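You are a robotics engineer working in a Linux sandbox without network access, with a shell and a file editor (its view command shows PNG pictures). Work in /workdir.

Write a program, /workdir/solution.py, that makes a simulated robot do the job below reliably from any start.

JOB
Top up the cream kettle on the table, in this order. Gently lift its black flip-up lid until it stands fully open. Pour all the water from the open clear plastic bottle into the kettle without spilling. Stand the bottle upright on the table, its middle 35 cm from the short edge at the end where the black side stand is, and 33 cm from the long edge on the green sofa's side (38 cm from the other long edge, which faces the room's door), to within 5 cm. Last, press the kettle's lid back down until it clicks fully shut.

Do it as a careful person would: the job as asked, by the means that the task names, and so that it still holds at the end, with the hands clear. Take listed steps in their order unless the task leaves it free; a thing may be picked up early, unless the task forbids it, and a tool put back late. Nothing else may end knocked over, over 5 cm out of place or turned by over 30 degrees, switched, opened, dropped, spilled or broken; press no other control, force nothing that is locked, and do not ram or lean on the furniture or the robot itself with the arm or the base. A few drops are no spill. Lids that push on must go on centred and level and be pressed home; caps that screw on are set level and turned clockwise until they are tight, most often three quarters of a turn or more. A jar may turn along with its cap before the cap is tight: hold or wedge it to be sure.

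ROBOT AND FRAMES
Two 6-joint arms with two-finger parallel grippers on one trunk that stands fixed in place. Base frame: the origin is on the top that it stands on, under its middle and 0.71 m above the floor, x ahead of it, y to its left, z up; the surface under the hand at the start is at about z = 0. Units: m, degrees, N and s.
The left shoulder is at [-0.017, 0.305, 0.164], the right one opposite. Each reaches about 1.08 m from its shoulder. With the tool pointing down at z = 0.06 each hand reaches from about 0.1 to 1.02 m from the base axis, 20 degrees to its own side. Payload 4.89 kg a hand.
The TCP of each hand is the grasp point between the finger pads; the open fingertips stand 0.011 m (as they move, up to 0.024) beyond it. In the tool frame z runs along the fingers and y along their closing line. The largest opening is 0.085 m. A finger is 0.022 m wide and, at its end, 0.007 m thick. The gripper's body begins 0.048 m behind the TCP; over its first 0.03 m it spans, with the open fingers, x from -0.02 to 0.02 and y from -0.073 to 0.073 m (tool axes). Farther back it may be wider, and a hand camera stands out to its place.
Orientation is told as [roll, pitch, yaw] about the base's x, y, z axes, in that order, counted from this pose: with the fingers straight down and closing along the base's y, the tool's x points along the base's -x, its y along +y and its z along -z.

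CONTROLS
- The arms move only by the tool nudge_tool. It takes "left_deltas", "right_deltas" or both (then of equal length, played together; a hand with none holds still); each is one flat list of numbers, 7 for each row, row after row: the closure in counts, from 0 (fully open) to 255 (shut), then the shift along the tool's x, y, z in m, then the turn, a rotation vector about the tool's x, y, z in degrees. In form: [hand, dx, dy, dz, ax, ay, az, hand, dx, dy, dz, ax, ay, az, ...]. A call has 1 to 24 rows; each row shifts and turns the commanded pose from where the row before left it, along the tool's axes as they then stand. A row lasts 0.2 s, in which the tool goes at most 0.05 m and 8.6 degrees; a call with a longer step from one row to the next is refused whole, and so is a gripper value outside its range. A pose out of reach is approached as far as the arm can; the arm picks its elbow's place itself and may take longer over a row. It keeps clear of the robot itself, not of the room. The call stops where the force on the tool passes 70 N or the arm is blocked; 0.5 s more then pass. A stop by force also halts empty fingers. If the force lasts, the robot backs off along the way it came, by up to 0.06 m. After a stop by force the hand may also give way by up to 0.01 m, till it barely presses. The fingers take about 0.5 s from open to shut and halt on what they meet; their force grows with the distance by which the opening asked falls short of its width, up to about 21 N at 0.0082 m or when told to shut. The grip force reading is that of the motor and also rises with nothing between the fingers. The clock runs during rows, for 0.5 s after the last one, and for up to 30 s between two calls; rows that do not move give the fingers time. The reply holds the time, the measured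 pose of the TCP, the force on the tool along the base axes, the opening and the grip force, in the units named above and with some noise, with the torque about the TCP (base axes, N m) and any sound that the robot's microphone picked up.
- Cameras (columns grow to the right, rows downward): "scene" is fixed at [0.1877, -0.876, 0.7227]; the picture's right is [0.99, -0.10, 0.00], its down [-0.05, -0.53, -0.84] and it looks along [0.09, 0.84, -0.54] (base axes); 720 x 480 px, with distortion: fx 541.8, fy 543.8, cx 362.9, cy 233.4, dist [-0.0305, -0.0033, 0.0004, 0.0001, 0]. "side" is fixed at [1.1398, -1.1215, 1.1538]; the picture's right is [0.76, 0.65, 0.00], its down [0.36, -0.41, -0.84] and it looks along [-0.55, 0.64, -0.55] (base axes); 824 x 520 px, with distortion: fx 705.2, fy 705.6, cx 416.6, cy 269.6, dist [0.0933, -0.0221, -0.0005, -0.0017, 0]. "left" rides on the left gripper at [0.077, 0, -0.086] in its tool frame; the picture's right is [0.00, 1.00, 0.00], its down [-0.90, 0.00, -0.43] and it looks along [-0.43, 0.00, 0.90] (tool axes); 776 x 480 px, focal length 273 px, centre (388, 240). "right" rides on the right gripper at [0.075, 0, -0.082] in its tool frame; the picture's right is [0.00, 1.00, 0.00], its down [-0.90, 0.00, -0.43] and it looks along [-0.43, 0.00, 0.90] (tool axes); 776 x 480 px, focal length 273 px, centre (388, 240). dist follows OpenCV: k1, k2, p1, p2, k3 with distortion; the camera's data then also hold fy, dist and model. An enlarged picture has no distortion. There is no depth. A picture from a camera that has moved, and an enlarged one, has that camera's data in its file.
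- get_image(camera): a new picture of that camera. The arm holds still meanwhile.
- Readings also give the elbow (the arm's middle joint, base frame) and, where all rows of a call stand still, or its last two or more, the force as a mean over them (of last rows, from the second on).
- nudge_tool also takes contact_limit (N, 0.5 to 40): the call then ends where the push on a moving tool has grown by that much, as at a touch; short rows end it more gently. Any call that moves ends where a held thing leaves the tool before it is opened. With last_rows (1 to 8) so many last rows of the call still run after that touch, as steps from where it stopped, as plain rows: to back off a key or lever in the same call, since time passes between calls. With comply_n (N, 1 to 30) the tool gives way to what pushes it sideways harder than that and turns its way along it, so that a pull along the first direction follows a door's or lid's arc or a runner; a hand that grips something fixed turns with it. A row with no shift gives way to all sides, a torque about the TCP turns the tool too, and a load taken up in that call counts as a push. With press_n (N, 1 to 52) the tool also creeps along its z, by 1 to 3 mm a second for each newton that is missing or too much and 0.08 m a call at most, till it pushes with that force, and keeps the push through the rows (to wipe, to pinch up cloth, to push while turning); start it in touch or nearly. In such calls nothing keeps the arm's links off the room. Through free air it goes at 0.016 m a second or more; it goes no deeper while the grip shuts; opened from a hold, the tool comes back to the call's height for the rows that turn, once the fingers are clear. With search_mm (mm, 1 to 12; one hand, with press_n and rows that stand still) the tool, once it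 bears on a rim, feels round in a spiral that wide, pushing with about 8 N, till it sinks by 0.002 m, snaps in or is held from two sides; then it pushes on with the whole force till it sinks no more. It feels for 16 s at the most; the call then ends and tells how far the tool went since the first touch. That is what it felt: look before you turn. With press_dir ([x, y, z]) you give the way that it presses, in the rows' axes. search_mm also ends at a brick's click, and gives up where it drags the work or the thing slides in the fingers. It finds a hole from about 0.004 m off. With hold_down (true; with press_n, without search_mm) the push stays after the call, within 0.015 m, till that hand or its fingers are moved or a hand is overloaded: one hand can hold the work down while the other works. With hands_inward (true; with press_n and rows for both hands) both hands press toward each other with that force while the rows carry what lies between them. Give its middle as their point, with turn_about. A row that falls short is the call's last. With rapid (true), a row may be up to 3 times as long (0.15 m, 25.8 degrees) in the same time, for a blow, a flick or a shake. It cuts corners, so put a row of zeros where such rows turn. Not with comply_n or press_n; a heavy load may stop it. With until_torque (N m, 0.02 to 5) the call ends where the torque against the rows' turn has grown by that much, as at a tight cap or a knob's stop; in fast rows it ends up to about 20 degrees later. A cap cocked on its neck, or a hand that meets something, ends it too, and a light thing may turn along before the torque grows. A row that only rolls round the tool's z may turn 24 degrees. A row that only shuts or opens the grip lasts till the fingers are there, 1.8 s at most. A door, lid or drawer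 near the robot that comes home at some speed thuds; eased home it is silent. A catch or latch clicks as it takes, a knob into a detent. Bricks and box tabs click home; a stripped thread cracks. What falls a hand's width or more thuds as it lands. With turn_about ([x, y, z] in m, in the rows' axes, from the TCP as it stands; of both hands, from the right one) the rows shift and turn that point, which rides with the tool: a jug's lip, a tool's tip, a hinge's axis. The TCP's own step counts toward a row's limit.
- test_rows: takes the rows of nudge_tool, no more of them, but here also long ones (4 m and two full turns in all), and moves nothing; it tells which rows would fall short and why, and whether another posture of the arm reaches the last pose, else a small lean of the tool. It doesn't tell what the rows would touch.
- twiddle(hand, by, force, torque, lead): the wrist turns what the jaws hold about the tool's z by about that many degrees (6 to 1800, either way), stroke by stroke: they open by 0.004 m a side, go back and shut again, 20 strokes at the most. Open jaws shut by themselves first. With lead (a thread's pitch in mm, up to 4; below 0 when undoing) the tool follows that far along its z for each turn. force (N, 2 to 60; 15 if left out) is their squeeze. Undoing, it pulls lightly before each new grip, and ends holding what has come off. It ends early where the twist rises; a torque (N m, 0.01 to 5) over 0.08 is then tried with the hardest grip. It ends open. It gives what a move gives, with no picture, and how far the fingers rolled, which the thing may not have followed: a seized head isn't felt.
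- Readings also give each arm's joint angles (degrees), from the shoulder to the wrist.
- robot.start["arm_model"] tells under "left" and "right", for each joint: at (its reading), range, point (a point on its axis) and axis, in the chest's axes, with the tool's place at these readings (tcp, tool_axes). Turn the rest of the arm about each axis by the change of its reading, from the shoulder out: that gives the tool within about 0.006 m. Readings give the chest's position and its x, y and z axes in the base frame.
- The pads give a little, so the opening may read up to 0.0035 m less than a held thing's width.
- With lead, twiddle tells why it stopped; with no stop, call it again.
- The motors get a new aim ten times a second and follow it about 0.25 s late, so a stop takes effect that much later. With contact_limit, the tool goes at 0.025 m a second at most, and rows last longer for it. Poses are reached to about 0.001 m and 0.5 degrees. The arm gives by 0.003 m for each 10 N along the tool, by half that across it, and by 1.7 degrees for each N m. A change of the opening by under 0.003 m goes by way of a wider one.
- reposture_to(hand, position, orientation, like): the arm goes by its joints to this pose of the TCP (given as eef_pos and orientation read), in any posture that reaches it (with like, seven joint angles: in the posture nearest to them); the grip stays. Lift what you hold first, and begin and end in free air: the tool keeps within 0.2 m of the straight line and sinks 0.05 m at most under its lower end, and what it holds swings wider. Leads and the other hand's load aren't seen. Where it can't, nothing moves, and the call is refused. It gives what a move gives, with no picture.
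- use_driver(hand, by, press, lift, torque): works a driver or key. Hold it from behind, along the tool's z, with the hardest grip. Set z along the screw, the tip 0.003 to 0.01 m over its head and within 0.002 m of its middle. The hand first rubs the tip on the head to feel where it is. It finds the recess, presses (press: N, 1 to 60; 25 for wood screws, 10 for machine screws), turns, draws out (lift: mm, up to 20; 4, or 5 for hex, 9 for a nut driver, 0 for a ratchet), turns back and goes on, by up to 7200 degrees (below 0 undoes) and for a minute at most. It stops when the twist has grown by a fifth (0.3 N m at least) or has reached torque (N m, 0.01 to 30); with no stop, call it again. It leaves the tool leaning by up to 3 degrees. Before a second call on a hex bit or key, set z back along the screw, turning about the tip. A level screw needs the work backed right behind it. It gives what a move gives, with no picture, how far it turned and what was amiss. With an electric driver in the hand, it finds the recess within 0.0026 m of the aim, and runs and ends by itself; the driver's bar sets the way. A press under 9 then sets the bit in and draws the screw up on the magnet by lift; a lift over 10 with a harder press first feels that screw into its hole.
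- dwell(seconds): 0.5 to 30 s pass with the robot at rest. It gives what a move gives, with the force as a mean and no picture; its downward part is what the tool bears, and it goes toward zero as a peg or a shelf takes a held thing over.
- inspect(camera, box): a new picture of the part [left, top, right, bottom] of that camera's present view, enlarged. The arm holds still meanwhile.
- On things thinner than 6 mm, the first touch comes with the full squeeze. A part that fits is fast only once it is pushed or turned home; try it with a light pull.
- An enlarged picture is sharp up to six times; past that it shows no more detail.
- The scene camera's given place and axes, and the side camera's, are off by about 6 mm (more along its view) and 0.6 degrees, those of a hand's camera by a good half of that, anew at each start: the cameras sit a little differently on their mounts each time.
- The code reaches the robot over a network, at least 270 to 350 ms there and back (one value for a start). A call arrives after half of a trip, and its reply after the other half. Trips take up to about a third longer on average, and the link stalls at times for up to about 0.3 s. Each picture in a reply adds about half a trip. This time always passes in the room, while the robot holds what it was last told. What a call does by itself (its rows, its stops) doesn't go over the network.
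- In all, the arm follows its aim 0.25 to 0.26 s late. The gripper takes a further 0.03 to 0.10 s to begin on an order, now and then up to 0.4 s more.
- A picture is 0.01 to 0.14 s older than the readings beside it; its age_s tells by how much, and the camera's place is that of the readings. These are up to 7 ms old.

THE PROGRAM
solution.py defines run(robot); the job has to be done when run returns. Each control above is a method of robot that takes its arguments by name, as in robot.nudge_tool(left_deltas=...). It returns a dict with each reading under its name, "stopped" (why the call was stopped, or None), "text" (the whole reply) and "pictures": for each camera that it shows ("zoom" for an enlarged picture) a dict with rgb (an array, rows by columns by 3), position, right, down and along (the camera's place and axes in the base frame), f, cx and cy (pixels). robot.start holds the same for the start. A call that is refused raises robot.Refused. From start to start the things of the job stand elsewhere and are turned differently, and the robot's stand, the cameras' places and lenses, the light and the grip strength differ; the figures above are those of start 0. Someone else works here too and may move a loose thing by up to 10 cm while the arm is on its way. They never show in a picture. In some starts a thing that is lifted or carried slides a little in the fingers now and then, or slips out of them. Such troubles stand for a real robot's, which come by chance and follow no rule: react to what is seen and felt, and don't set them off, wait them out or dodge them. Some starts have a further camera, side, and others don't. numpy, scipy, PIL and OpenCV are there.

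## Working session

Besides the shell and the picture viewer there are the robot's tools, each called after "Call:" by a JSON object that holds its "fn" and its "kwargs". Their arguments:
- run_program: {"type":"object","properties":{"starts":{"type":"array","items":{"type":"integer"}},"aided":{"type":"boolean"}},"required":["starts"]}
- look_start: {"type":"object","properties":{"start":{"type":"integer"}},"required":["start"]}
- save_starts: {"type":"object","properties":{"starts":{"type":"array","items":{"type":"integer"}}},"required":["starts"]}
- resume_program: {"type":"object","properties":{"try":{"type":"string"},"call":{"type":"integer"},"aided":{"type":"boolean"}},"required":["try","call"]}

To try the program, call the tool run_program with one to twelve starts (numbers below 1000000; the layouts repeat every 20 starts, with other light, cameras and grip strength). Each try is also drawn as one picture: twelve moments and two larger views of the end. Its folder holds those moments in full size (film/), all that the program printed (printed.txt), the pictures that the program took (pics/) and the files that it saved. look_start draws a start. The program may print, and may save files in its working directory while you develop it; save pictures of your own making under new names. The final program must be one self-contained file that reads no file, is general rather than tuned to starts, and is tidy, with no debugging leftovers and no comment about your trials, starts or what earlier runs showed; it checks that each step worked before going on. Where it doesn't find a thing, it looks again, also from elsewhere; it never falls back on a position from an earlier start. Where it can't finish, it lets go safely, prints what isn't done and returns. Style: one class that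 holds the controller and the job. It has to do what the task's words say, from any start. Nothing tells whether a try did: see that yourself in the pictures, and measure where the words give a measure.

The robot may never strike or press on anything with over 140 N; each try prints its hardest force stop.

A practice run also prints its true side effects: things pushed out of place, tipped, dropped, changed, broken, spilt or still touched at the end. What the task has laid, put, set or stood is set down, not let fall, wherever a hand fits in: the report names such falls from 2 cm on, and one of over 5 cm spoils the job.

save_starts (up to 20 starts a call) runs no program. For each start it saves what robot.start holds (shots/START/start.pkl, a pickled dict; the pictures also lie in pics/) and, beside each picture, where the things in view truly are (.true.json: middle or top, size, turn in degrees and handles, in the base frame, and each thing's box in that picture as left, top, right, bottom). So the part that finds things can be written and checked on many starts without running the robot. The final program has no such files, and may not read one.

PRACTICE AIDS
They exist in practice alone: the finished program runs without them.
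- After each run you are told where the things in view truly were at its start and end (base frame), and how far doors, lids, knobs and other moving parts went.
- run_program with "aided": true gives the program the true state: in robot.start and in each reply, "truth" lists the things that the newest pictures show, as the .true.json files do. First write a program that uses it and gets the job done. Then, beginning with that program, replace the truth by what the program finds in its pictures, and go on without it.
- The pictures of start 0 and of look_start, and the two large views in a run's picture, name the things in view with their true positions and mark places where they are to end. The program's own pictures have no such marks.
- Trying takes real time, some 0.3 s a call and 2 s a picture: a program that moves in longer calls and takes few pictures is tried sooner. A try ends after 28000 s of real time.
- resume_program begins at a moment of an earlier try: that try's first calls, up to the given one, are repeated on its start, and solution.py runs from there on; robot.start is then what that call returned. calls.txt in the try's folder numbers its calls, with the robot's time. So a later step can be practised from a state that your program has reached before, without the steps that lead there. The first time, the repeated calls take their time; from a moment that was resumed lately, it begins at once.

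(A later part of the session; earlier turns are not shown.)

```bash
cd /workdir && cat src/p2_vision.py
```

```text
def prepared(picture):
    """A picture as the matching needs it: the camera's data and a map of the directions of its edges."""
    shades = cv2.GaussianBlur(np.sqrt(picture['rgb'].astype(np.float32) + 4.), (0, 0), 0.8)
    across, down = (cv2.Sobel(shades, cv2.CV_32F, *order, scale=1 / 8) for order in ((1, 0), (0, 1)))
    strength = np.sqrt(np.sum(across ** 2 + down ** 2, -1))
    scale = (strength + 1e-6) * (cv2.dilate(strength, np.ones((5, 5))) + 0.12)
    edges = np.dstack([np.sum(across ** 2 - down ** 2, -1), np.sum(2 * across * down, -1)]) / scale[..., None]
    return dict(position=np.array(picture['position'], float), edges=edges, rgb=picture['rgb'], blurred={},
                axes=np.array([picture[name] for name in ('right', 'down', 'along')], float),
                focal=np.array([picture['f'], picture.get('fy', picture['f'])]), dist=picture.get('dist', (0., 0.)),
                centre=np.array([picture['cx'], picture['cy']]) - 0.5, screen=np.full(strength.shape, 9., np.float32))


def project(view, local):
    """The pixels at which points in the camera's axes show."""
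    flat = local[..., :2] / np.maximum(local[..., 2:], 1e-3)
    square = np.minimum(np.sum(flat ** 2, -1, keepdims=True), 2.)
    return (flat * (1 + square * (view['dist'][0] + square * view['dist'][1])) * view['focal'] + view['centre']).astype(np.float32)


def strokes(line, radii=0., facing=(0., 0., 0.), weight=1., spacing=0.008):
    """Rows for the edges along a line of points: the line itself or, with radii, both sides of the body round it.

    A row holds a point, the line's direction, radius, flare, side, weight, and the way it has to face to be seen.
    """
    line = np.asarray(line, float)
    table = np.column_stack([line, np.broadcast_to(radii, len(line)), np.broadcast_to(facing, line.shape)])
    marks = np.concatenate([[0.], np.cumsum(np.linalg.norm(np.diff(line, axis=0), axis=1))])
    count = max(round(marks[-1] / spacing), 1)
    stops = np.linspace(0., marks[-1], 4 * count + 1)
    table = np.column_stack([np.interp(stops, marks, column) for column in table.T])
    middle, change = table[2::4], table[3::4] - table[1::4]
    flare = change[:, 3] / np.linalg.norm(change[:, :3], axis=1)
    return np.vstack([np.column_stack([middle[:, :3], unit(change[:, :3]), middle[:, 3], flare, np.full(count, side),
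                                       np.full(count, weight), middle[:, 4:]]) for side in ((-1, 1) if np.any(radii) else (1,))])


def hoop(radius, height, x=0., arc=(0., 360.), lift=None, **options):
    """Strokes along a level circle; with lift only the half shows whose outside, raised by so much, faces the camera."""
    ways = apply(spin(Z, np.linspace(*arc, 49)), X)
    return strokes((x, 0., height) + radius * ways, facing=0 * ways if lift is None else ways + lift * Z, **options)


def turned(profile, x=0., **options):
    """Strokes along both sides of an upright round body with these heights and radii."""
    heights, radii = np.transpose(profile)
    return strokes(x * X + heights[:, None] * Z, radii, **options)


def outline(view, shape, poses):
    """Where a shape's edges lie at these poses: points in the camera's axes, their normals, and weights."""
    rotation = (view['axes'] @ poses[:, :3, :3]).transpose(0, 2, 1).astype(np.float32)
    origin = ((poses[:, None, :3, 3] - view['position']) @ view['axes'].T).astype(np.float32)
    shape = shape.astype(np.float32)
    centre, along, facing = shape[:, :3] @ rotation + origin, shape[:, 3:6] @ rotation, shape[:, 10:] @ rotation
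    radius, flare, side = shape[:, 6:7], shape[:, 7:8], shape[:, 8:9]
    dot = lambda a, b: np.einsum('...i,...i', a, b)[..., None]
    height = -dot(centre, along)
    toward = -centre - height * along
    distance = np.sqrt(dot(toward, toward)) + 1e-9
    cosine = np.clip((radius + flare * height) / distance, -1., 1.)
    out = (cosine * toward + side * np.sqrt(1 - cosine ** 2) * np.cross(along, toward)) / distance
    seen = (np.abs(cosine) < 0.97) & (dot(facing, centre) <= 0.)
    length = distance / np.sqrt(dot(centre, centre))
    return centre + radius * out, out - flare * along, (seen * length)[..., 0] * shape[:, 9]


def agreement(view, shape, poses, slack):
    """How much of a shape's outline lies on edges of a picture, and how much of it is in view, for each pose."""
    points, normals, weights = outline(view, shape, poses)
    pixels = project(view, points)
    level = round(2 * np.log2(max(slack * view['focal'][0] / max(np.median(points[:, ::8, 2]), 0.1), 0.5)))
    if level not in view['blurred']:
        sigma = 2 ** (level / 2)
        blurred = cv2.GaussianBlur(view['edges'], (0, 0), sigma) * np.hypot(1., sigma / 1.1)
        view['blurred'][level] = blurred / np.maximum(np.linalg.norm(blurred, axis=-1, keepdims=True), 1.)
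    edges = cv2.remap(view['blurred'][level], pixels, None, cv2.INTER_LINEAR)
    weights = weights * (points[..., 2] > 0.02) * (cv2.remap(view['screen'], pixels, None, cv2.INTER_NEAREST) > points[..., 2])
    across, down = normals[..., 0], normals[..., 1]
    fit = (edges[..., 0] * (across ** 2 - down ** 2) + edges[..., 1] * 2 * across * down) / (across ** 2 + down ** 2 + 1e-9)
    return np.sum(fit * weights, 1), np.sum(weights, 1)


def climb(score, start, steps, rounds=4):
    """The best state near a start, by steps along each of its values and their pairs, halved round by round."""
    state, steps = np.array(start, float), np.array(steps, float)
    moves = np.transpose(combinations(*[(0, -1, 1) if step else (0,) for step in steps]))
    moves = moves[np.abs(moves).sum(1) <= 2]
    for size in 0.5 ** np.arange(rounds):
        for _ in range(12):
            best = np.argmax(score(state + size * steps * moves))
            if best == 0:
                break
            state += size * steps * moves[best]
    return state


FINGERTIPS = np.vstack([strokes(np.multiply(line, (1, side, 1)), spacing=0.002) for side in (-1, 1) for line in (
    [(-0.011, 0.0427, -0.02), (-0.011, 0.0427, 0.004)], [(-0.006, 0.0427, 0.011), (0.006, 0.0427, 0.011)],
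    [(0.01, 0.044, 0.009), (0.01, 0.049, 0.009)], [(0.011, 0.045, -0.0265), (0.011, 0.049, -0.0265)])])


def mount_error(view, tool):
    """How far a hand's camera is from its given place, in its own axes, told by where the open fingers show."""
    def score(offsets, slack=0.):
        return np.divide(*agreement(view, FINGERTIPS, tool @ shift(*offsets.T), slack))

    offsets = 0.0015 * np.transpose(combinations(range(-7, 8), range(-6, 7), range(-11, 12)))
    offset = climb(score, offsets[np.argmax(score(offsets, 0.001))], [0.001] * 3)
    return -view['axes'] @ tool[:3, :3] @ offset if score(offset[None])[0] > 0.55 else None


def hide(view, centres, radii):
    """Notes, for each pixel, how far off the nearest of these balls is: what lies behind it can't be seen."""
    height, width = view['screen'].shape
    pixels = np.stack(np.meshgrid(np.arange(1.5, width, 4.), np.arange(1.5, height, 4.)), -1)
    rays = unit(np.dstack([(pixels - view['centre']) / view['focal'], np.ones(pixels.shape[:2])])).astype(np.float32)
    local = ((centres - view['position']) @ view['axes'].T).astype(np.float32)
    beyond = np.sum(local ** 2, -1) - radii ** 2
    along = rays @ local.T
    nearest = np.where((beyond > 2e-4) & (along > np.sqrt(np.abs(beyond))), along, 9.).min(-1) * rays[..., 2]
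    view['screen'] = np.minimum(view['screen'], cv2.resize(nearest, (width, height), interpolation=cv2.INTER_NEAREST))


def match(views, parts, slack):
    """The share of an outline that the pictures bear out, for each row of poses; parts are pairs of shape and poses."""
    count = len(parts[0][1])
    found, seen = np.hstack([np.sum([agreement(view, shape, poses[first:first + 2000], slack)
                                     for view in views for shape, poses in parts], 0) for first in range(0, count, 2000)])
    return found / (seen + 0.1 * np.sqrt(len(views)) * sum(shape[:, 9].sum() for shape, _ in parts))


def peaks(states, scores, count, apart):
    """The best-scoring states that lie this far apart."""
    scores, best = scores.copy(), []
    for _ in range(count):
        best.append(states[np.argmax(scores)])
        scores[np.all(np.abs(states - best[-1]) <= apart, 1)] = -1.
    return best


KETTLE_BODY = np.vstack([turned([(0.025, 0.0785), (0.08, 0.073), (0.135, 0.0665), (0.185, 0.0615)], spacing=0.016),
                         hoop(0.079, 0.017, lift=0.1, spacing=0.016), hoop(0.0595, RIM_HEIGHT, spacing=0.016)])
KETTLE = np.vstack([turned([(0.025, 0.0785), (0.08, 0.073), (0.135, 0.0665), (0.185, 0.0615)]),
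                    hoop(0.079, 0.017, lift=0.1), hoop(0.0595, RIM_HEIGHT, arc=(-135., 135.)),
                    strokes([(-0.041, -0.0435, 0.1965), (-0.0575, -0.025, 0.1965), (-0.082, -0.005, 0.1955), (-0.082, 0.005, 0.1955),
                             (-0.0575, 0.025, 0.1965), (-0.041, 0.0435, 0.1965)], weight=1.5),
                    strokes([(0.07, 0., 0.18), (0.104, 0., 0.18), (0.116, 0., 0.172), (0.121, 0., 0.155), (0.1275, 0., 0.07),
                             (0.122, 0., 0.057), (0.11, 0., 0.053), (0.085, 0., 0.053)], 0.011)])
LID = np.vstack([hoop(LID_RADIUS, 0.1995, arc=(-135., 135.)), strokes([(-0.043, -0.036, 0.2005), (-0.043, 0.036, 0.2005)], weight=1.5),
                 hoop(0.0115, 0.221, KNOB[0], spacing=0.006)])
BOTTLE = np.vstack([turned([(0.008, 0.032), (0.066, 0.0325), (0.112, 0.0325), (0.136, 0.0318), (0.188, 0.0125)], spacing=0.006),
                    hoop(0.0305, 0.002, lift=0., spacing=0.006), hoop(0.0325, 0.0665, lift=0., spacing=0.005),
                    hoop(0.0325, 0.1113, spacing=0.005), hoop(0.0155, 0.2005, spacing=0.005)])
TABLE = strokes(np.pad(TABLE_OUTLINE[[0, 1, 2, 3, 4, 5, 0]], ((0, 0), (0, 1))), spacing=0.03)


def fit_table(views):
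    """The table's place and turn, and how well the pictures bear them out."""
    score = lambda states, slack=0.003: match(views, [(TABLE, standing(*states.T))], slack)
    states = np.transpose(combinations(np.arange(-0.4, 0.01, 0.016), np.arange(-1.1, -0.45, 0.016), np.arange(-8., 8.1, 2.)))
    fits = [climb(score, climb(lambda near: score(near, 0.01), state, (0.01, 0.01, 1.), 2), (0.004, 0.004, 0.4), 2)
            for state in peaks(states, score(states, 0.012), 5, (0.04, 0.04, 4.))]
    scores = score(np.array(fits))
    return fits[np.argmax(scores)], scores


def places_in(low, high, step):
    return np.transpose(combinations(*(np.arange(a, b + step / 2, step) for a, b in zip(low, high))))


def fit_kettle(views, low, high, lids, slack):
    """The kettle's place, turn and lid angle within a region, and how well the pictures bear them out."""
    def score(states, slack=slack):
        poses = standing(*states.T[:3])
        return match(views, [(KETTLE, poses), (LID, poses @ lid_pose(states[:, 3]))], slack)

    places = places_in(low, high, 0.007)
    fits = []
    for place in peaks(places, match(views, [(KETTLE_BODY, standing(*places.T))], 0.004), 6, 0.02):
        states = np.transpose(combinations(*place, np.arange(0., 360., 6.), lids))
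        for state in peaks(states, score(states, 0.004), 2, (1., 1., 20., 25.)):
            fits.append(climb(lambda near: score(near, 0.003), state, (0.004, 0.004, 3., 4.), 2))
    fits = [climb(score, state, (0.0015, 0.0015, 1.5, 2.), 3) for state in peaks(np.array(fits), score(np.array(fits), 0.002), 3, (0.003, 0.003, 4., 5.))]
    scores = score(np.array(fits))
    return fits[np.argmax(scores)], scores


def fit_bottle(views, low, high, slack):
    """Where in a region the bottle stands, and how well the pictures bear that out."""
    score = lambda places, slack=slack: match(views, [(BOTTLE, standing(*places.T))], slack)
    places = places_in(low, high, 0.006)
    fits = [climb(score, climb(lambda near: score(near, 0.002), place, (0.003, 0.003), 2), (0.0015, 0.0015), 3)
            for place in peaks(places, match(views, [(BOTTLE[::2], standing(*places.T))], 0.003), 8, 0.015)]
    scores = score(np.array(fits))
    return fits[np.argmax(scores)], scores
```

```bash
cd /workdir && cat src/p3_class.py
```

```text
class KettleJob:
    """Drives the two arms, keeps what is known of the room, and does the job."""

    def __init__(self, robot):
        self.robot = robot
        self.state = robot.start
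        self.rng = np.random.default_rng(0)
        self.opening = {hand: FULL_OPENING for hand in OTHER}
        self.load = {hand: None for hand in OTHER}
        self.aim = {}
        self.sounds = []
        self.table = self.kettle = self.bottle = None
        self.lid = 0.

    # ---- Readings and moves

    def pose(self, hand):
        pose = shift(*self.state[hand + '_eef_pos'])
        pose[:3, :3] = Rotation.from_euler('xyz', self.state[hand + '_orientation'], degrees=True).as_matrix()
        return pose @ HAND_DOWN

    def joints(self, hand):
        return np.delete(self.state[hand + '_joint angles'], 2)

    def nudge(self, hand, rows, **options):
        """Plays rows of shifts and turns with the present grip; tells whether the call was stopped."""
        closure = round(255 * (1 - self.opening[hand] / FULL_OPENING))
        flat = [float(value) for row in rows for value in (closure, *row)]
        self.state = self.robot.nudge_tool(**{hand + '_deltas': flat}, **options)
        self.sounds += [line for line in self.state['text'].lower().splitlines() if 'sound' in line]
        return bool(self.state['stopped'])

    def grip(self, hand, opening):
        """Asks for this opening and gives the width that the fingers come to."""
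        self.opening[hand] = opening
        self.nudge(hand, np.zeros((3, 6)))
        return self.state[hand + '_width']

    def glide(self, hand, poses, step=0.03, turn=6., touching=False, **options):
        """Leads the tool through the poses; tells whether it was stopped on the way.

        While it touches something the arm gives a little, so the way then starts at the last aim.
        """
        start = self.aim[hand] if touching else self.pose(hand)
        poses = np.concatenate([[start], np.reshape(poses, (-1, 4, 4))])
        for rows in eased_rows(poses, step, turn):
            if self.nudge(hand, rows, **options):
                self.aim[hand] = self.pose(hand)
                return True
        self.aim[hand] = poses[-1]
        return False

    def move(self, hand, poses, **options):
        """A glide through free air, which has to arrive."""
        if self.glide(hand, poses, **options):
            raise RuntimeError(f'the {hand} hand was stopped: {self.state["stopped"]}')
        if np.linalg.norm((self.pose(hand) - self.aim[hand])[:3, 3]) > 0.015:
            raise RuntimeError(f'the {hand} hand did not arrive')

    def settle(self, hand):
        """Takes out what the last move left of a difference from its aim."""
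        self.move(hand, self.aim[hand])

    def force(self, hand, seconds=1.):
        """The mean force on the resting tool."""
        self.state = self.robot.dwell(seconds=seconds)
        return np.array(self.state[hand + '_mean force'])

    # ---- Keeping clear

    def obstacles(self):
        """Cylinders round the things that are known, by name."""
        things = {'mast': [((-0.02, -0.015, 0.), (-0.02, -0.015, 0.1), 0.075),
                           ((-0.03, -0.015, 0.1), (-0.2, -0.015, 0.85), 0.022),
                           ((-0.16, -0.015, 0.76), (-0.16, -0.015, 0.95), 0.1)]}
        if self.kettle is not None:
            kettle = standing(*self.kettle)
            lid = kettle @ lid_pose(self.lid)
            body = [((0, 0, 0), (0, 0, 0.07), 0.078), ((0, 0, 0.07), (0, 0, 0.135), 0.071),
                    ((0, 0, 0.135), (0, 0, RIM_HEIGHT), 0.063), ((-0.057, 0, 0.165), (-0.057, 0, RIM_HEIGHT), 0.026),
                    ((0.12, 0, 0.03), (0.12, 0, 0.19), 0.016), ((0.06, 0, 0.18), (0.12, 0, 0.18), 0.014),
                    ((0.07, 0, 0.045), (0.12, 0, 0.045), 0.014), ((0.045, -0.082, 0), (0.045, -0.082, 0.035), 0.025)]
            top = [((0, 0, 0.192), (0, 0, 0.208), LID_RADIUS), ((KNOB[0], 0, 0.208), (KNOB[0], 0, 0.229), 0.013)]
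            things['kettle'] = [(apply(kettle, a), apply(kettle, b), radius) for a, b, radius in body]
            things['lid'] = [(apply(lid, a), apply(lid, b), radius) for a, b, radius in top]
        if self.bottle is not None:
            things['bottle'] = [((*self.bottle, 0.), (*self.bottle, 0.15), BOTTLE_RADIUS + 0.002),
                                ((*self.bottle, 0.15), (*self.bottle, BOTTLE_HEIGHT), 0.024)]
        if self.table is not None:
            table = standing(*self.table)
            things['sundries'] = [(apply(table, (0., y, 0.04)), apply(table, (0.55, y, 0.04)), 0.1) for y in (-0.12, -0.26, 1.46)]
        return things

    def clearance(self, hand, joints, touch=(), load=None, other=None, opening=FULL_OPENING):
        """The least gap round the arm for each row of joint angles; -1 where a row is out of reach.

        touch names what the hand itself may come near; other are postures of the other arm, if not its present one.
        """
        joints = np.asarray(joints)
        gaps = np.full(joints.shape[:-1], -1.)
        valid = ~np.isnan(joints[..., 0])
        far = OTHER[hand]
        far_centres, far_radii, _ = arm_balls(far, self.joints(far) if other is None else other, FULL_OPENING, self.load[far])
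        far_radii = np.tile(far_radii, len(far_centres))
        things = self.obstacles()
        if load is not None:
            things.pop('bottle', None)
        found = []
        for chunk in np.array_split(joints[valid], valid.sum() * len(far_centres) // 1500 + 1):
            centres, radii, parts = arm_balls(hand, chunk, opening, load)
            among = lambda *names: np.isin(parts, names)
            gap = np.where(among('base', 'load'), 1., centres[..., 2])
            for name, cylinders in things.items():
                checked = ~among('base', 'hand') if name in touch else ~among('base')
                for cylinder in cylinders:
                    gap = np.where(checked, np.minimum(gap, cylinder_distance(centres, *cylinder)), gap)
            to_other = cdist(centres.reshape(-1, 3), far_centres.reshape(-1, 3)) - far_radii - 0.02
            least = (np.minimum(gap, to_other.min(1).reshape(gap.shape)) - radii).min(1)
            for outer, inner in ((among('wrist 2', 'wrist 3', 'hand', 'load'), among('base', 'shoulder', 'upper')),
                                 (among('hand', 'load'), among('elbow', 'forearm', 'wrist 1'))):
                apart = np.linalg.norm(centres[:, outer, None] - centres[:, None, inner], axis=-1)
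                least = np.minimum(least, (apart - radii[outer, None] - radii[inner]).min((1, 2)))
            _, _, wrist, across, *_ = arm_chain(chunk)
            ahead = np.sum((wrist - ARM_BASE) * np.cross(across, Z), -1)
            found.append(np.minimum(least, ahead - 0.07))
        gaps[valid] = np.concatenate(found)
        return gaps

    def judge(self, hand, poses, **options):
        """Joint angles and least gap for each row of poses; a row that the arm can't run smoothly gets -1."""
        joints = inverse(hand, poses)
        joints[~(np.abs(np.diff(joints, axis=-2)) < 70.).all((-1, -2))] = np.nan
        return joints, self.clearance(hand, joints, **options).min(-1)

    def folded(self, hand):
        """The posture that keeps an arm high and out of the way without swinging its shoulder."""
        joints = self.joints(hand)
        return np.array([joints[0], *FOLDED, np.clip(joints[5], -160., 160.)])

    def travel(self, hand, goals):
        """Takes the empty hand to the first of these postures that it finds a way to; gives its index or None."""
        start = self.joints(hand)
        for index, goal in enumerate(np.reshape(goals, (-1, 6))[:4]):
            if np.abs(goal - start).max() < 1.:
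                return index
            margin = min(MARGIN + 0.005, self.clearance(hand, [start, goal]).min() - 0.002)
            path = find_route(start, goal, JOINT_LOW, JOINT_HIGH, JOINT_WEIGHT,
                              lambda joints: self.clearance(hand, joints) > margin, self.rng)
            if path is not None:
                self.move(hand, forward(hand, path[1:]), step=0.035, turn=7.5)
                return index
        return None

    def fold(self, hand):
        if self.travel(hand, self.folded(hand)) is None:
            raise RuntimeError(f'no free way to fold the {hand} arm')

    def carry(self, hand, goal):
        """Carries the upright bottle to a pose, low where the way is free; tells whether it found a way."""
        grasp = np.linalg.inv(self.load[hand])
        tool = lambda states: shift(*states.T[:3]) @ spin(Z, states.T[3]) @ grasp

        def gaps(states):
            joints = inverse(hand, tool(states))
            joints[1:][~(np.abs(np.diff(joints, axis=0)) < 20.).all(1)] = np.nan
            return self.clearance(hand, joints, load=self.load[hand])

        ends = [np.array([*pose[:3, 3], wrap(np.degrees(np.arctan2(pose[1, 0], pose[0, 0])), 0.)])
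                for pose in (self.pose(hand) @ self.load[hand], goal)]
        margin = min(MARGIN + 0.005, *(gaps(end[None])[0] - 0.002 for end in ends))
        if margin < 0:
            return False
        path = find_route(*ends, np.array([0.1, -0.65, CARRY_HEIGHT, 0.]), np.array([0.62, 0.5, 0.3, 360.]),
                          np.array([150., 150., 250., 0.4]), lambda states: gaps(states) > margin, self.rng)
        if path is not None:
            self.move(hand, tool(path), step=0.022, turn=5.)
        return path is not None

    # ---- Choosing how to reach

    def effort(self, hand, joints, near=None):
        """How far these postures are from another, by default the arm's present one."""
        change = joints - (self.joints(hand) if near is None else near)
        return np.nan_to_num(np.linalg.norm(change * JOINT_WEIGHT, axis=-1), nan=1e3)

    def viewpoints(self, hand, target, distances, slants, near=None, other=None):
        """Postures from which the hand's camera has a free view of a point, the handiest first."""
        distance, slant, side, roll = combinations(distances, slants, np.arange(0, 360, 30), np.arange(0, 360, 30))
        poses = (shift(*target) @ spin(Z, side) @ spin(Y, slant) @ shift(z=distance) @ HAND_DOWN @ spin(Z, roll)
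                 @ spin(Y, 12.) @ shift(*-HAND_CAMERA))
        joints = inverse(hand, poses)
        gaps = self.clearance(hand, joints, other=other)
        far = OTHER[hand]
        centres, radii, parts = arm_balls(far, self.joints(far) if other is None else other, FULL_OPENING, self.load[far])
        centres, radii = centres[:, parts != 'load'].reshape(-1, 3), np.tile(radii[parts != 'load'], len(centres))
        sight = np.asarray(target) + np.linspace(0.2, 1., 12)[:, None, None] * (apply(poses, HAND_CAMERA) - target)
        view = (cdist(sight.reshape(-1, 3), centres) - radii).min(1).reshape(12, -1).min(0)
        cost = self.effort(hand, joints, near) + 0.5 * np.abs(slant - slants[0]) + 200 * np.abs(distance - distances[0]) \
            - 1500 * np.minimum(gaps, 0.04) - 1500 * np.minimum(view, 0.06)
        return joints[[i for i in np.argsort(cost) if gaps[i] > MARGIN and view[i] > 0.01]]

    def plan_lid(self, shutting):
        """Ways to swing the lid by its knob, the best first: hand, leans at shut and at open, and roll."""
        angles = np.array([0., 0., 20., 40., 60., LID_OPEN, LID_OPEN])
        backs = shift(z=[-0.09, 0., 0., 0., 0., 0., -0.07])
        ways = []
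        for hand in OTHER:
            for rank, leans in enumerate(((0., 45.), (0., 30.), (15., 50.), (-15., 20.), (0., 15.), (-25., 10.))):
                for roll in (0., 180.):
                    poses = standing(*self.kettle) @ knob_grasp(angles, np.interp(angles, (0., LID_OPEN), leans), roll) @ backs
                    joints, gap = self.judge(hand, poses, touch=('lid', 'kettle'), other=self.folded(OTHER[hand]), opening=0.05)
                    if gap > MARGIN / 2:
                        first = joints[-1 if shutting else 0]
                        ways.append((25 * rank + 0.2 * self.effort(hand, first) - 4000 * min(gap, 0.035), hand, leans, roll))
        return [way[1:] for way in sorted(ways)]

    def plan_stand(self, hand, place, grasp):
        """Ways to take or leave the bottle at a place, the best first: cost, heading and the posture before it."""
        headings = np.arange(0., 360., 7.5)
        tool = (standing(*place, headings) @ grasp)[:, None]
        other = self.folded(OTHER[hand])
        kept, self.bottle = self.bottle, place
        joints, empty = self.judge(hand, tool @ shift(z=[-0.12, -0.06, 0.]), touch=('bottle',), other=other)
        self.bottle = kept
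        _, laden = self.judge(hand, shift(z=[0., CARRY_HEIGHT]) @ tool, load=np.linalg.inv(grasp), other=other)
        gaps = np.minimum(empty, laden + 0.008)
        cost = 2000 * np.maximum(0.035 - gaps, 0.) + stiffness(joints).max(-1) + 0.1 * np.abs(headings - 180.)
        return [(cost[i], headings[i], joints[i, 0]) for i in np.argsort(cost) if gaps[i] > 0.6 * MARGIN]

    def pour_poses(self, heading, twist, tilt):
        """The bottle's poses in a pour along a heading, over the part of the kettle's mouth that the lid leaves free."""
        return standing(*apply(standing(*self.kettle), (-0.005, 0., 0.))[:2], heading) @ pouring(tilt, twist)

    def pour_path(self, course, tilts):
        """The bottle's poses at these tilts, for a course: a heading and a twist for each row of POUR."""
        return self.pour_poses(*(np.interp(tilts, POUR[:, 0], angles) for angles in course), tilts)

    def plan_pour(self, hand, grasp):
        """Ways to pour with a grasp, the best first: cost and course.

        Heading and twist may change by a notch from one tilt to the next; the heading only before water runs.
        """
        notches = np.arange(0., 360., 15.)
        setting = dict(load=np.linalg.inv(grasp), other=self.folded(OTHER[hand]), opening=2 * BOTTLE_RADIUS)
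        joints = inverse(hand, self.pour_poses(notches[:, None, None], notches[:, None], POUR[:, 0]) @ grasp)
        gaps = self.clearance(hand, joints, **setting)
        cost = 1500 * np.maximum(0.018 - gaps, 0.) + 0.3 * stiffness(joints) + 3 * np.cos(np.radians(notches[:, None])) ** 2
        cost[gaps < 0.55 * MARGIN] = np.inf
        total, choices = cost[..., 0], []
        if self.load[hand] is not None:
            total = total + 0.25 * self.effort(hand, joints[:, :, 0])
        for level in range(1, len(POUR)):
            steps = [(a, b) for a in (0, -1, 1) for b in (0, -1, 1) if a == 0 or POUR[level, 0] <= DRY_TILT]
            totals = []
            for step in steps:
                jump = np.abs(np.roll(joints[:, :, level - 1], step, (0, 1)) - joints[:, :, level]).max(-1)
                totals.append(np.roll(total, step, (0, 1)) + 5 * np.abs(step).sum() + np.where(jump < 60., 0.05 * jump, np.inf))
            total = np.min(totals, 0) + cost[..., level]
            choices.append(np.array(steps)[np.argmin(totals, 0)])
        ways = []
        for end in np.argsort(total, None)[:12]:
            if np.isfinite(total.flat[end]):
                cells = [np.array(np.unravel_index(end, total.shape))]
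                for choice in reversed(choices):
                    cells.insert(0, cells[0] - choice[tuple(cells[0] % len(notches))])
                course = 15. * np.transpose(cells)
                if self.judge(hand, self.pour_path(course, np.linspace(0., LAST_TILT, 42)) @ grasp, **setting)[1] > 0.45 * MARGIN:
                    ways.append((total.flat[end], course))
        return ways

    def choose_grasp(self, places, pours=None):
        """The best hand and slope that serve at all these places, and for pouring if its costs are given; or None."""
        ways = []
        for hand in OTHER:
            for slope in GRASP_SLOPES:
                if pours is None or (hand, slope) in pours:
                    stands = [self.plan_stand(hand, place, bottle_grasp(slope)) for place in places]
                    if all(stands):
                        cost = sum(way[0][0] for way in stands) + (pours[hand, slope] if pours else 0.)
                        ways.append((cost + slope, hand, slope))
        return min(ways)[1:] if ways else None

    def goal(self):
        return apply(standing(*self.table), GOAL_ON_TABLE)[:2]

    def spare_places(self):
        """Places on the table where the bottle could change hands, those between the arms first."""
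        places = np.transpose(combinations((0.42, 0.34, 0.5), (-0.1, 0., -0.2, 0.1, -0.3, 0.2)))
        return [place for place in sorted(places, key=lambda place: abs(place[1] + 0.08) + abs(place[0] - 0.42))
                if np.linalg.norm(place - self.kettle[:2]) > 0.22 and place[0] < self.table[0] + 0.63]
```

```bash
cd /workdir && cat src/p5_job.py; cat src/dev_truth.py
```

```text
    # ---- The lid

    def knob_pose(self, way, angle):
        _, leans, roll = way
        return standing(*self.kettle) @ knob_grasp(angle, np.interp(angle, (0., LID_OPEN), leans), roll)

    def take_knob(self, shutting):
        """Pinches the lid's knob, looking at it again at each stage of the way; gives the way, or None."""
        for way in self.plan_lid(shutting)[:3]:
            hand = way[0]
            self.fold(OTHER[hand])
            if self.travel(hand, inverse(hand, self.knob_pose(way, self.lid) @ shift(z=-0.09))) is not None:
                break
        else:
            raise RuntimeError('neither hand has a free way to the lid')
        for back in (0.035, 0.):
            expected = self.knob_pose(way, self.lid)
            if not self.see_kettle(hand) or np.linalg.norm((self.knob_pose(way, self.lid) - expected)[:3]) > 0.2 \
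                    or np.linalg.norm((self.knob_pose(way, self.lid) - expected)[:3, 3]) > back / 2 + 0.008:
                self.back_off(hand, 0.09 - 2 * back)
                return None
            if not back:
                self.opening[hand] = 0.05
            self.move(hand, self.knob_pose(way, self.lid) @ shift(z=-back), step=0.012)
        self.settle(hand)
        if abs(self.grip(hand, KNOB_WIDTH - 0.0035) - KNOB_WIDTH) < 0.0022:
            return way
        self.back_off(hand, 0.07)
        return None

    def back_off(self, hand, distance):
        """Opens the fingers and draws the hand back along them."""
        self.grip(hand, FULL_OPENING)
        self.move(hand, self.pose(hand) @ shift(z=-distance), step=0.015)

    def swing_lid(self, way, angles):
        """Leads the pinched knob through these angles, giving way to what pushes across its arc."""
        hand, give, at = way[0], np.zeros(3), self.lid
        for angle in angles:
            path = self.knob_pose(way, np.linspace(at, angle, 8)[1:])
            if self.glide(hand, shift(*give) @ path, step=0.004, turn=3., touching=True):
                return
            at = angle
            self.lid = float(np.clip(angle, 0., LID_OPEN))
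            along = unit((self.knob_pose(way, angle + 1.) - path[-1])[:3, 3])
            force = np.array(self.state[hand + '_force'])
            give = np.clip(give + 0.0002 * (force - (force @ along) * along), -0.006, 0.006)

    def open_lid(self):
        for _ in range(5):
            way = self.take_knob(shutting=False)
            if way:
                self.swing_lid(way, [angle for angle in (8., 22., 36., 50., 64., 76., LID_OPEN + 2.) if angle > self.lid])
                self.back_off(way[0], 0.07)
            if not (way and self.see_kettle(way[0])):
                self.find_kettle()
            if self.lid > LID_OPEN - 4.:
                return
        raise RuntimeError('the lid would not stand open')

    def press_lid(self, way):
        """Presses on the knob with shut fingers; tells whether it then lies as low as on a shut lid."""
        hand = way[0]
        above = standing(*self.kettle) @ knob_grasp(0., way[1][0], way[2])
        self.move(hand, shift(z=0.03) @ above, step=0.012)
        self.grip(hand, 0.)
        self.glide(hand, shift(z=0.008) @ above, step=0.001, contact_limit=8.)
        height = self.pose(hand)[2, 3] - above[2, 3]
        self.move(hand, shift(z=0.09) @ above, step=0.015)
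        self.grip(hand, FULL_OPENING)
        return height < 0.018

    def shut_lid(self):
        self.find_kettle()
        for _ in range(5):
            way = self.take_knob(shutting=True)
            if way:
                self.swing_lid(way, [angle for angle in (68., 54., 40., 26., 12., 4., -1.) if angle < self.lid])
                self.grip(way[0], 0.05)
                if self.press_lid(way) and self.see_kettle(way[0]) and self.lid < 4.:
                    return
            self.find_kettle()
        raise RuntimeError('the lid would not shut')

    # ---- The bottle

    def take_bottle(self, hand, slope):
        """Grips the bottle and lifts it, looking at it again at each stage of the way; tells whether it has it."""
        grasp = bottle_grasp(slope)
        self.fold(OTHER[hand])
        ways = self.plan_stand(hand, self.bottle, grasp)
        if not (ways and self.view_bottle(hand, near=ways[0][2])):
            return False
        ways = self.plan_stand(hand, self.bottle, grasp)
        chosen = self.travel(hand, [way[2] for way in ways]) if ways else None
        if chosen is None:
            return False
        for back in (0.06, 0.):
            expected = self.bottle
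            if not self.see_bottle(hand) or np.linalg.norm(self.bottle - expected) > back / 4 + 0.01:
                if not back:
                    self.back_off(hand, 0.06)
                return False
            self.move(hand, standing(*self.bottle, ways[chosen][1]) @ grasp @ shift(z=-back), step=0.012)
        self.settle(hand)
        self.tare = self.force(hand)
        self.grip(hand, 2 * BOTTLE_RADIUS + 0.008)
        if abs(self.grip(hand, 0.) - 0.059) > 0.008:
            self.back_off(hand, 0.12)
            return False
        self.load[hand], self.bottle = np.linalg.inv(grasp), None
        self.move(hand, shift(z=CARRY_HEIGHT) @ self.aim[hand], step=0.008)
        self.see_load(hand)
        return True

    def weight(self, hand):
        return (self.tare - self.force(hand, 1.5))[2]

    def stand_bottle(self, hand, place):
        """Carries the held bottle to a place and sets it down; tells whether it found a way there."""
        for _, heading, _ in self.plan_stand(hand, place, np.linalg.inv(self.load[hand]))[:6]:
            if self.carry(hand, shift(z=CARRY_HEIGHT) @ standing(*place, heading)):
                break
        else:
            return False
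        self.see_load(hand)
        down = standing(*place, heading) @ np.linalg.inv(self.load[hand])
        self.move(hand, shift(z=0.012) @ down, step=0.006, turn=3.)
        if not self.glide(hand, shift(z=-0.012) @ down, step=0.0012, contact_limit=2.5):
            raise RuntimeError('the bottle did not meet the table')
        self.grip(hand, 2 * BOTTLE_RADIUS + 0.006)
        self.load[hand], self.bottle = None, np.array(place)
        self.back_off(hand, 0.12)
        if not self.see_bottle(hand):
            self.find_bottle()
        return True

    def tilt(self, hand, course, start, end, turn):
        tilts = np.linspace(start, end, int(abs(end - start) / 3) + 2)
        self.move(hand, self.pour_path(course, tilts) @ np.linalg.inv(self.load[hand]), step=0.005 * turn, turn=turn)

    def pour(self, hand):
        """Empties the held bottle into the kettle."""
        watcher = OTHER[hand]
        for _, course in self.plan_pour(hand, np.linalg.inv(self.load[hand])):
            if self.carry(hand, self.pour_path(course, 0.)):
                break
        else:
            raise RuntimeError('no free way to pour')
        self.see_load(hand)
        postures = inverse(hand, self.pour_path(course, POUR[::2, 0]) @ np.linalg.inv(self.load[hand]))
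        self.travel(watcher, self.viewpoints(watcher, (*self.kettle[:2], RIM_HEIGHT), (0.3, 0.4), (20., 35., 50.), other=postures))
        self.see_kettle(watcher)
        self.tilt(hand, course, 0., DRY_TILT, 3.)
        self.see_load(hand)
        self.see_kettle(watcher)
        at = DRY_TILT
        print('weight', self.weight(hand))
        for angle in (75, 85, 95, 105, LAST_TILT):
            self.tilt(hand, course, at, angle, 1.2)
            at = angle
            print(angle, 'weight', self.weight(hand))
            if angle in (85, LAST_TILT):
                self.see_load(hand)
                self.see_kettle(watcher)
        print('weight', self.weight(hand), self.weight(hand))
        self.tilt(hand, course, LAST_TILT, 0., 4.)
        print('weight', self.weight(hand))
        self.fold(watcher)

    def move_bottle(self, place):
        way = self.choose_grasp([self.bottle, place])
        if not (way and self.take_bottle(*way)):
            return self.find_bottle()
        self.stand_bottle(way[0], place)

    def empty_bottle(self):
        for _ in range(6):
            pours = {(hand, slope): ways[0][0] for hand in OTHER for slope in GRASP_SLOPES
                     if (ways := self.plan_pour(hand, bottle_grasp(slope)))}
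            way = self.choose_grasp([self.bottle, self.goal()], pours) or self.choose_grasp([self.bottle], pours)
            print('pours', pours, way)
            if way is None:
                self.move_bottle(next(place for place in self.spare_places()
                                      if self.choose_grasp([place], pours) and self.choose_grasp([self.bottle, place])))
                continue
            origin = self.bottle
            if not self.take_bottle(*way):
                self.find_bottle()
                continue
            self.pour(way[0])
            if not self.stand_bottle(way[0], self.goal()):
                self.stand_bottle(way[0], origin)
            return

    def place_bottle(self):
        for _ in range(5):
            if np.linalg.norm(self.bottle - self.goal()) < 0.025:
                return
            self.move_bottle(self.goal())

    def run(self):
        self.survey()
        self.open_lid()
        self.empty_bottle()
        self.place_bottle()
        self.shut_lid()
        for hand in OTHER:
            self.fold(hand)


import pickle, traceback, builtins
TR=open('trace.txt','w')
def print(*a,**k): builtins.print(*a,file=TR,flush=True)
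class Dev(KettleJob):
    log=[]; T={}; tare=0
    def upd(s):
        t=s.state.get('truth') or []
        t=t['things'] if isinstance(t,dict) and 'things' in t else t
        s.T.update({u['name']:u for u in t} if isinstance(t,list) else t)
    def keep(s,tag,name,p):
        p=dict(p); p['png']=cv2.imencode('.png',p.pop('rgb'))[1]
        s.log.append(dict(tag=tag,cam=name,pic=p,T=dict(s.T),state={k:v for k,v in s.state.items() if k not in('pictures','text','truth')},load=dict(s.load)))
    def picture(s,cam,tag='x'):
        r=s.robot.get_image(camera=cam); s.state={**s.state,**r}; s.upd(); s.keep(tag,cam,r['pictures'][cam])
    def nudge(s,hand,rows,**o):
        r=super().nudge(hand,rows,**o); s.upd(); T=s.T; b=T.get('water bottle',{})
        print(' ',s.state['time_s'],hand[0],len(rows),(s.state['stopped'] or '')[:200],s.state[hand+'_force'],s.state[hand+'_width'],'lid',T.get('kettle lid',{}).get('now'),'k',T.get('kettle',{}).get('centre'),'b',b.get('centre'),b.get('tilt'),'' if s.load[hand] is None else np.round(apply(np.linalg.inv(s.pose(hand)),b['centre'])*1000),[l for l in s.state['text'].splitlines() if not l.startswith(('left','right','chest','time_s','stopped'))] or '')
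        return r
    def survey(s):
        s.upd()
        for n,p in s.state['pictures'].items(): s.keep('start',n,p)
        for hand in OTHER:
            wrist=s.pose(hand)@shift(z=-TOOL)
            for a in(32,24,16):
                path=shift(*wrist[:3,3])@spin(Y,np.linspace(0,a,8))@HAND_DOWN@shift(z=TOOL)
                if s.judge(hand,path)[1]>MARGIN: s.move(hand,path); break
            s.picture(hand,'survey')
        s.setk(); s.setb(); print('table',s.T.get('table')); top=s.T['table']['top'] if 'table' in s.T else (0.148,0.02); s.picture('scene','survey'); s.table=(top[0]-0.228,top[1]-0.77,0.)
    def setk(s):
        L=s.T['kettle lid']; yaw=s.T['kettle']['yaw']; s.lid=max(L['now'],0.)
        s.kettle=np.array([*(np.array(L['pivot'][:2])-0.061*np.array([np.cos(np.radians(yaw)),np.sin(np.radians(yaw))])),yaw])
    def setb(s): s.bottle=np.array(s.T['water bottle']['centre'][:2])
    def see_kettle(s,h): s.picture(h,'kettle'); s.setk(); return True
    def see_bottle(s,h): s.picture(h,'bottle'); s.setb(); return True
    def see_load(s,h):
        s.picture(h,'load'); c=s.T['water bottle']['centre']; d=apply(np.linalg.inv(s.pose(h)@s.load[h]),c)-[0,0,.1065]; print('load',np.round(d,4),s.T['water bottle']); s.load[h]=s.load[h]@shift(*d)
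    def find_kettle(s): s.setk()
    def find_bottle(s): s.setb()
    def view_bottle(s,h,near=None):
        s.travel(h,s.viewpoints(h,(*s.bottle,0.1),(0.34,0.4),(35.,20.,50.),near=near)); return s.see_bottle(h)
def run(robot):
    j=Dev(robot)
    try: j.run()
    except Exception: traceback.print_exc(file=TR); builtins.print(traceback.format_exc()[-300:])
    pickle.dump(j.log,open('log.pkl','wb'))
```

```bash
cd /workdir; echo ------; cat vis.py; echo -----; cat logs.py; echo -----; cat t4.py; echo ------; cat t6.py; echo -----; cat t7.py; echo ----; cat truth.py; echo; cat plan_all.py; ls runs
```

```text
------
import numpy as np, cv2, pickle, sys, time
from logs import *
exec(open('/workdir/src/p1_geom.py').read()); exec(open('/workdir/src/p2_vision.py').read())
def tool(state,hand):
    pose = shift(*state[hand + '_eef_pos']); pose[:3, :3] = Rotation.from_euler('xyz', state[hand + '_orientation'], degrees=True).as_matrix(); return pose @ HAND_DOWN
def draw(view,parts,box=None,zoom=2,gamma=0.7,pad=25):
    O=[]
    for shape,pose in parts:
        p,n,w=outline(view,shape,pose[None]); uv=project(view,p)[0]; ok=(w[0]>0)&(p[0,:,2]>0.02)
        hid=cv2.remap(view['screen'],uv[None],None,cv2.INTER_NEAREST)[0]<=p[0,:,2]
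        O+=[(u,m,h) for u,m,h in zip(uv[ok],unit(n[0,ok,:2]),hid[ok])]
    H,W=view['rgb'].shape[:2]
    if box is None:
        U=np.array([o[0] for o in O]); U=U[(U[:,0]>0)&(U[:,0]<W)&(U[:,1]>0)&(U[:,1]<H)]
        if not len(U): U=np.array([[0,0],[W,H]])
        c=(U.min(0)+U.max(0))/2; r=(U.max(0)-U.min(0)).max()/2+pad; box=(c[0]-r,c[1]-r,c[0]+r,c[1]+r)
        zoom=zoom/(2*r) if zoom>20 else zoom
    M=np.array([[zoom,0,-zoom*box[0]],[0,zoom,-zoom*box[1]]],float)
    im=cv2.warpAffine(view['rgb'],M,(int(round(zoom*(box[2]-box[0]))),int(round(zoom*(box[3]-box[1])))),flags=cv2.INTER_CUBIC)
    im=(255*(im/255.)**gamma).astype(np.uint8)
    for u,m,h in O:
        u=(u-box[:2])*zoom
        if np.abs(u).max()>1e4: continue
        t=np.array([-m[1],m[0]])*2
        cv2.line(im,tuple(((u-t)*16).astype(int).tolist()),tuple(((u+t)*16).astype(int).tolist()),(255,0,255) if h else (0,255,0),1,cv2.LINE_AA,4)
    return im
import os
def kettle_truth(T):
    L=T['kettle lid']; yaw=T['kettle']['yaw']
    return np.array([*(np.array(L['pivot'][:2])-0.061*np.array([np.cos(np.radians(yaw)),np.sin(np.radians(yaw))])),yaw]),max(L['now'],0.)
CAL=pickle.load(open('/workdir/cal.pkl','rb')) if os.path.exists('/workdir/cal.pkl') else {}
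def views(pattern='runs/*/log.pkl',tags=None):
    for e in entries(pattern):
        key=e['run'],e['cam']
        if e['tag']=='start' and e['cam'] in OTHER and key not in CAL:
            CAL[key]=mount_error(prepared(e['pic']),tool(e['state'],e['cam'])); pickle.dump(CAL,open('/workdir/cal.pkl','wb'))
        if tags and e['tag'] not in tags: continue
        v=prepared(e['pic'])
        if e['cam'] in OTHER: v['position']=v['position']+CAL[key]@v['axes']
        for h in OTHER:
            c,r,p=arm_balls(h,np.delete(e['state'][h+'_joint angles'],2),e['state'][h+'_width'],None); hide(v,c[0],r)
        e['v']=v; yield e
RUNS=sorted(f.split('/')[-2] for f in glob.glob('/workdir/runs/*/log.pkl') if f.split('/')[-2]>='004')
from truth import layout
-----
import pickle, glob, cv2, numpy as np
def entries(pattern='runs/*/log.pkl',tags=None):
    for f in sorted(glob.glob('/workdir/'+pattern)):
        for k,e in enumerate(pickle.load(open(f,'rb'))):
            if tags and e['tag'] not in tags: continue
            e['pic']['rgb']=cv2.imdecode(e['pic']['png'],1); e['id']=f.split('/')[-2].replace('_start','s')+f'#{k}'; e['run']=f.split('/')[-2]
            yield e
def sheet(out,ims,cols,w,names=None,gamma=0.75):
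    h=int(w*ims[0].shape[0]/ims[0].shape[1]); R=[]
    for i,im in enumerate(ims):
        k=min(w/im.shape[1],h/im.shape[0]); im=cv2.resize(im[:,:,::-1],None,fx=k,fy=k,interpolation=cv2.INTER_AREA if k<1 else cv2.INTER_CUBIC)
        im=(255*(im/255.)**gamma).astype(np.uint8); c=np.zeros((h,w,3),np.uint8); c[:im.shape[0],:im.shape[1]]=im[:h,:w]
        if names: cv2.putText(c,names[i],(4,14),0,0.45,(0,255,255),1)
        R.append(c)
    while len(R)%cols: R.append(np.zeros((h,w,3),np.uint8))
    cv2.imwrite('/workdir/v/'+out,np.vstack([np.hstack(R[i:i+cols]) for i in range(0,len(R),cols)]))
-----
from vis import *
np.set_printoptions(precision=3,suppress=True,linewidth=200)
for r in RUNS[int(sys.argv[1])::2]:
    E=list(views(f'runs/{r}/log.pkl',('start','survey'))); V=[e['v'] for e in E]
    k,_=kettle_truth(E[-1]['T']); _,b,T=layout(int(r.split('start')[1]))
    t=time.time(); tb,s1=fit_table(V); t1=time.time()
    lo,hi=tb[:2]+0.04,tb[:2]+(0.67,1.5)
    kf,s2=fit_kettle(V,lo,hi,[0.],0.0015); t2=time.time()
    bf,s3=fit_bottle(V,lo,hi,0.0015); t3=time.time()
    f=lambda s:np.sort(s)[::-1][:4].round(2)
    print(r,'T',((tb-T)*[1e3,1e3,1]).round(0),f(s1),'K',((kf[:2]-k[:2])*1e3).round(),round(wrap(kf[2]-k[2])),round(kf[3]),f(s2),'B',((bf-b)*1e3).round(),f(s3),np.diff([t,t1,t2,t3]).round(),flush=True)
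------
from vis import *
np.set_printoptions(precision=3,suppress=True,linewidth=200)
rng=np.random.default_rng(0)
for r in RUNS[int(sys.argv[1])::2]:
  for e in views(f'runs/{r}/log.pkl',('kettle','bottle')):
    v=e['v']; t=time.time(); d=rng.uniform(-.05,.05,2)
    if e['tag']=='kettle':
        k,a=kettle_truth(e['T']); f,s=fit_kettle([v],k[:2]+d-.12,k[:2]+d+.12,[0,20,40,60,82],0.0008); dist=np.linalg.norm(v['position']-(*k[:2],.2))
        print('K',e['id'],round(dist,2),round(a),'err',((f[:2]-k[:2])*1e3).round(1),round(wrap(f[2]-k[2]),1),round(f[3]-a,1),np.sort(s)[::-1].round(2),round(time.time()-t,1),flush=True)
    else:
        b=np.array(e['T']['water bottle']['centre'][:2]); f,s=fit_bottle([v],b+d-.12,b+d+.12,0.0008); dist=np.linalg.norm(v['position']-(*b,.1))
        print('B',e['id'],round(dist,2),'err',((f-b)*1e3).round(1),np.sort(s)[::-1][:5].round(2),round(time.time()-t,1),flush=True)
-----
from vis import *
np.set_printoptions(precision=3,suppress=True,linewidth=200)
HELD=np.vstack([turned([(0.112, 0.0325), (0.136, 0.0318), (0.188, 0.0125)], spacing=0.004),hoop(0.0325, 0.1113, spacing=0.004), hoop(0.0325, 0.0665, spacing=0.008), hoop(0.0155, 0.2005, spacing=0.005),hoop(0.0155, 0.1975, spacing=0.005,lift=0)])
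ims=[];names=[]
for r in RUNS[int(sys.argv[1])::2]:
  for e in views(f'runs/{r}/log.pkl',('load',)):
    v=e['v']; t=time.time(); h=e['cam']; T=tool(e['state'],h); v['screen'][:]=9; v['screen'][395:]=0
    L=e['load'][h]; slope=np.degrees(np.arctan2(-L[2,2],L[0,2])); N=np.linalg.inv(bottle_grasp(round(slope)))
    P=lambda s:T@shift(*s.T[:3])@spin(Y,s.T[3])@N
    sc=lambda s,sl=0.0005:match([v],[(HELD,P(s))],sl)
    G=np.transpose(combinations(np.arange(-.051,.03,.003),0,np.arange(-.021,.025,.003),np.arange(-15,16,2.5)))
    F=[climb(sc,climb(lambda s:sc(s,.001),g,(.002,.001,.002,1.5),2),(.001,.0005,.001,1),2) for g in peaks(G,sc(G,.0015),6,(.006,1,.006,5))]
    S=sc(np.array(F)); f=F[S.argmax()]; B=e['T']['water bottle']; p=P(f)
    err=apply(np.linalg.inv(T),apply(p,(0,0,.1065)))-apply(np.linalg.inv(T),B['centre'])
    print(e['id'],'fit',(f*[1e3,1e3,1e3,1]).round(1),'err',(err*1e3).round(1),'tilt',B['tilt'],round(np.degrees(np.arccos(p[2,2])),1),np.sort(S)[::-1].round(2),round(time.time()-t,1),flush=True)
    if r in('005_start3','006_start38'): ims.append(draw(v,[(HELD,p)],(188,0,588,480),1.3)); names.append(e['id'])
if ims: sheet(f'a{sys.argv[1]}.jpg',ims,5,390,names,gamma=1)
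----
import pickle, json, glob, numpy as np
TABLE={0:(0.148,0.02),11:(0.148,0.07),13:(0.098,-0.03),18:(0.148,0.02)}
def layout(i):
    T={}
    for f in glob.glob(f'/workdir/shots/{i%20}/pics/*.true.json'):
        for t in json.load(open(f))['things']: T[t['name']]=t
    top=T['table']['top'][:2] if 'table' in T else TABLE[i%20]
    return (*T['kettle lid']['centre'][:2],T['kettle']['yaw']), tuple(T['water bottle']['centre'][:2]), (top[0]-0.228,top[1]-0.77,0.)
def start(i): return pickle.load(open(f'/workdir/shots/{i}/start.pkl','rb'))

import sys,time,types,numpy as np
from truth import *
exec(open('src/p1_geom.py').read()+open('src/p3_class.py').read()); exec(open('why.py').read())
for i in map(int,sys.argv[1:]):
    t=time.time(); j=KettleJob(types.SimpleNamespace(start=start(i))); k,b,T=layout(i); j.kettle,j.bottle,j.table=np.array(k),np.array(b),T
    lid=j.plan_lid(False); j.lid=82.
    P={(h,s):w[0] for h in OTHER for s in GRASP_SLOPES if (w:=j.plan_pour(h,bottle_grasp(s)))}
    way=j.choose_grasp([j.bottle,j.goal()],{k:v[0] for k,v in P.items()})
    g=None
    if way: g=j.judge(way[0],j.pour_path(P[way][1],np.linspace(0,122,42))@bottle_grasp(way[1]),load=np.linalg.inv(bottle_grasp(way[1])),other=j.folded(OTHER[way[0]]),opening=.064)[1]
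    print(i,np.round(k,2),'lid',len(lid),lid[:1],{f'{h[0]}{s:.0f}':round(v[0]) for (h,s),v in P.items()},way,g and round(g,3),round(time.time()-t,1),flush=True)
002_start1
003_start1
004_start1
005_start0
005_start2
005_start3
005_start4
005_start5
005_start6
006_start27
006_start28
006_start29
006_start30
006_start31
006_start32
006_start33
006_start34
006_start35
006_start36
006_start37
006_start38
```

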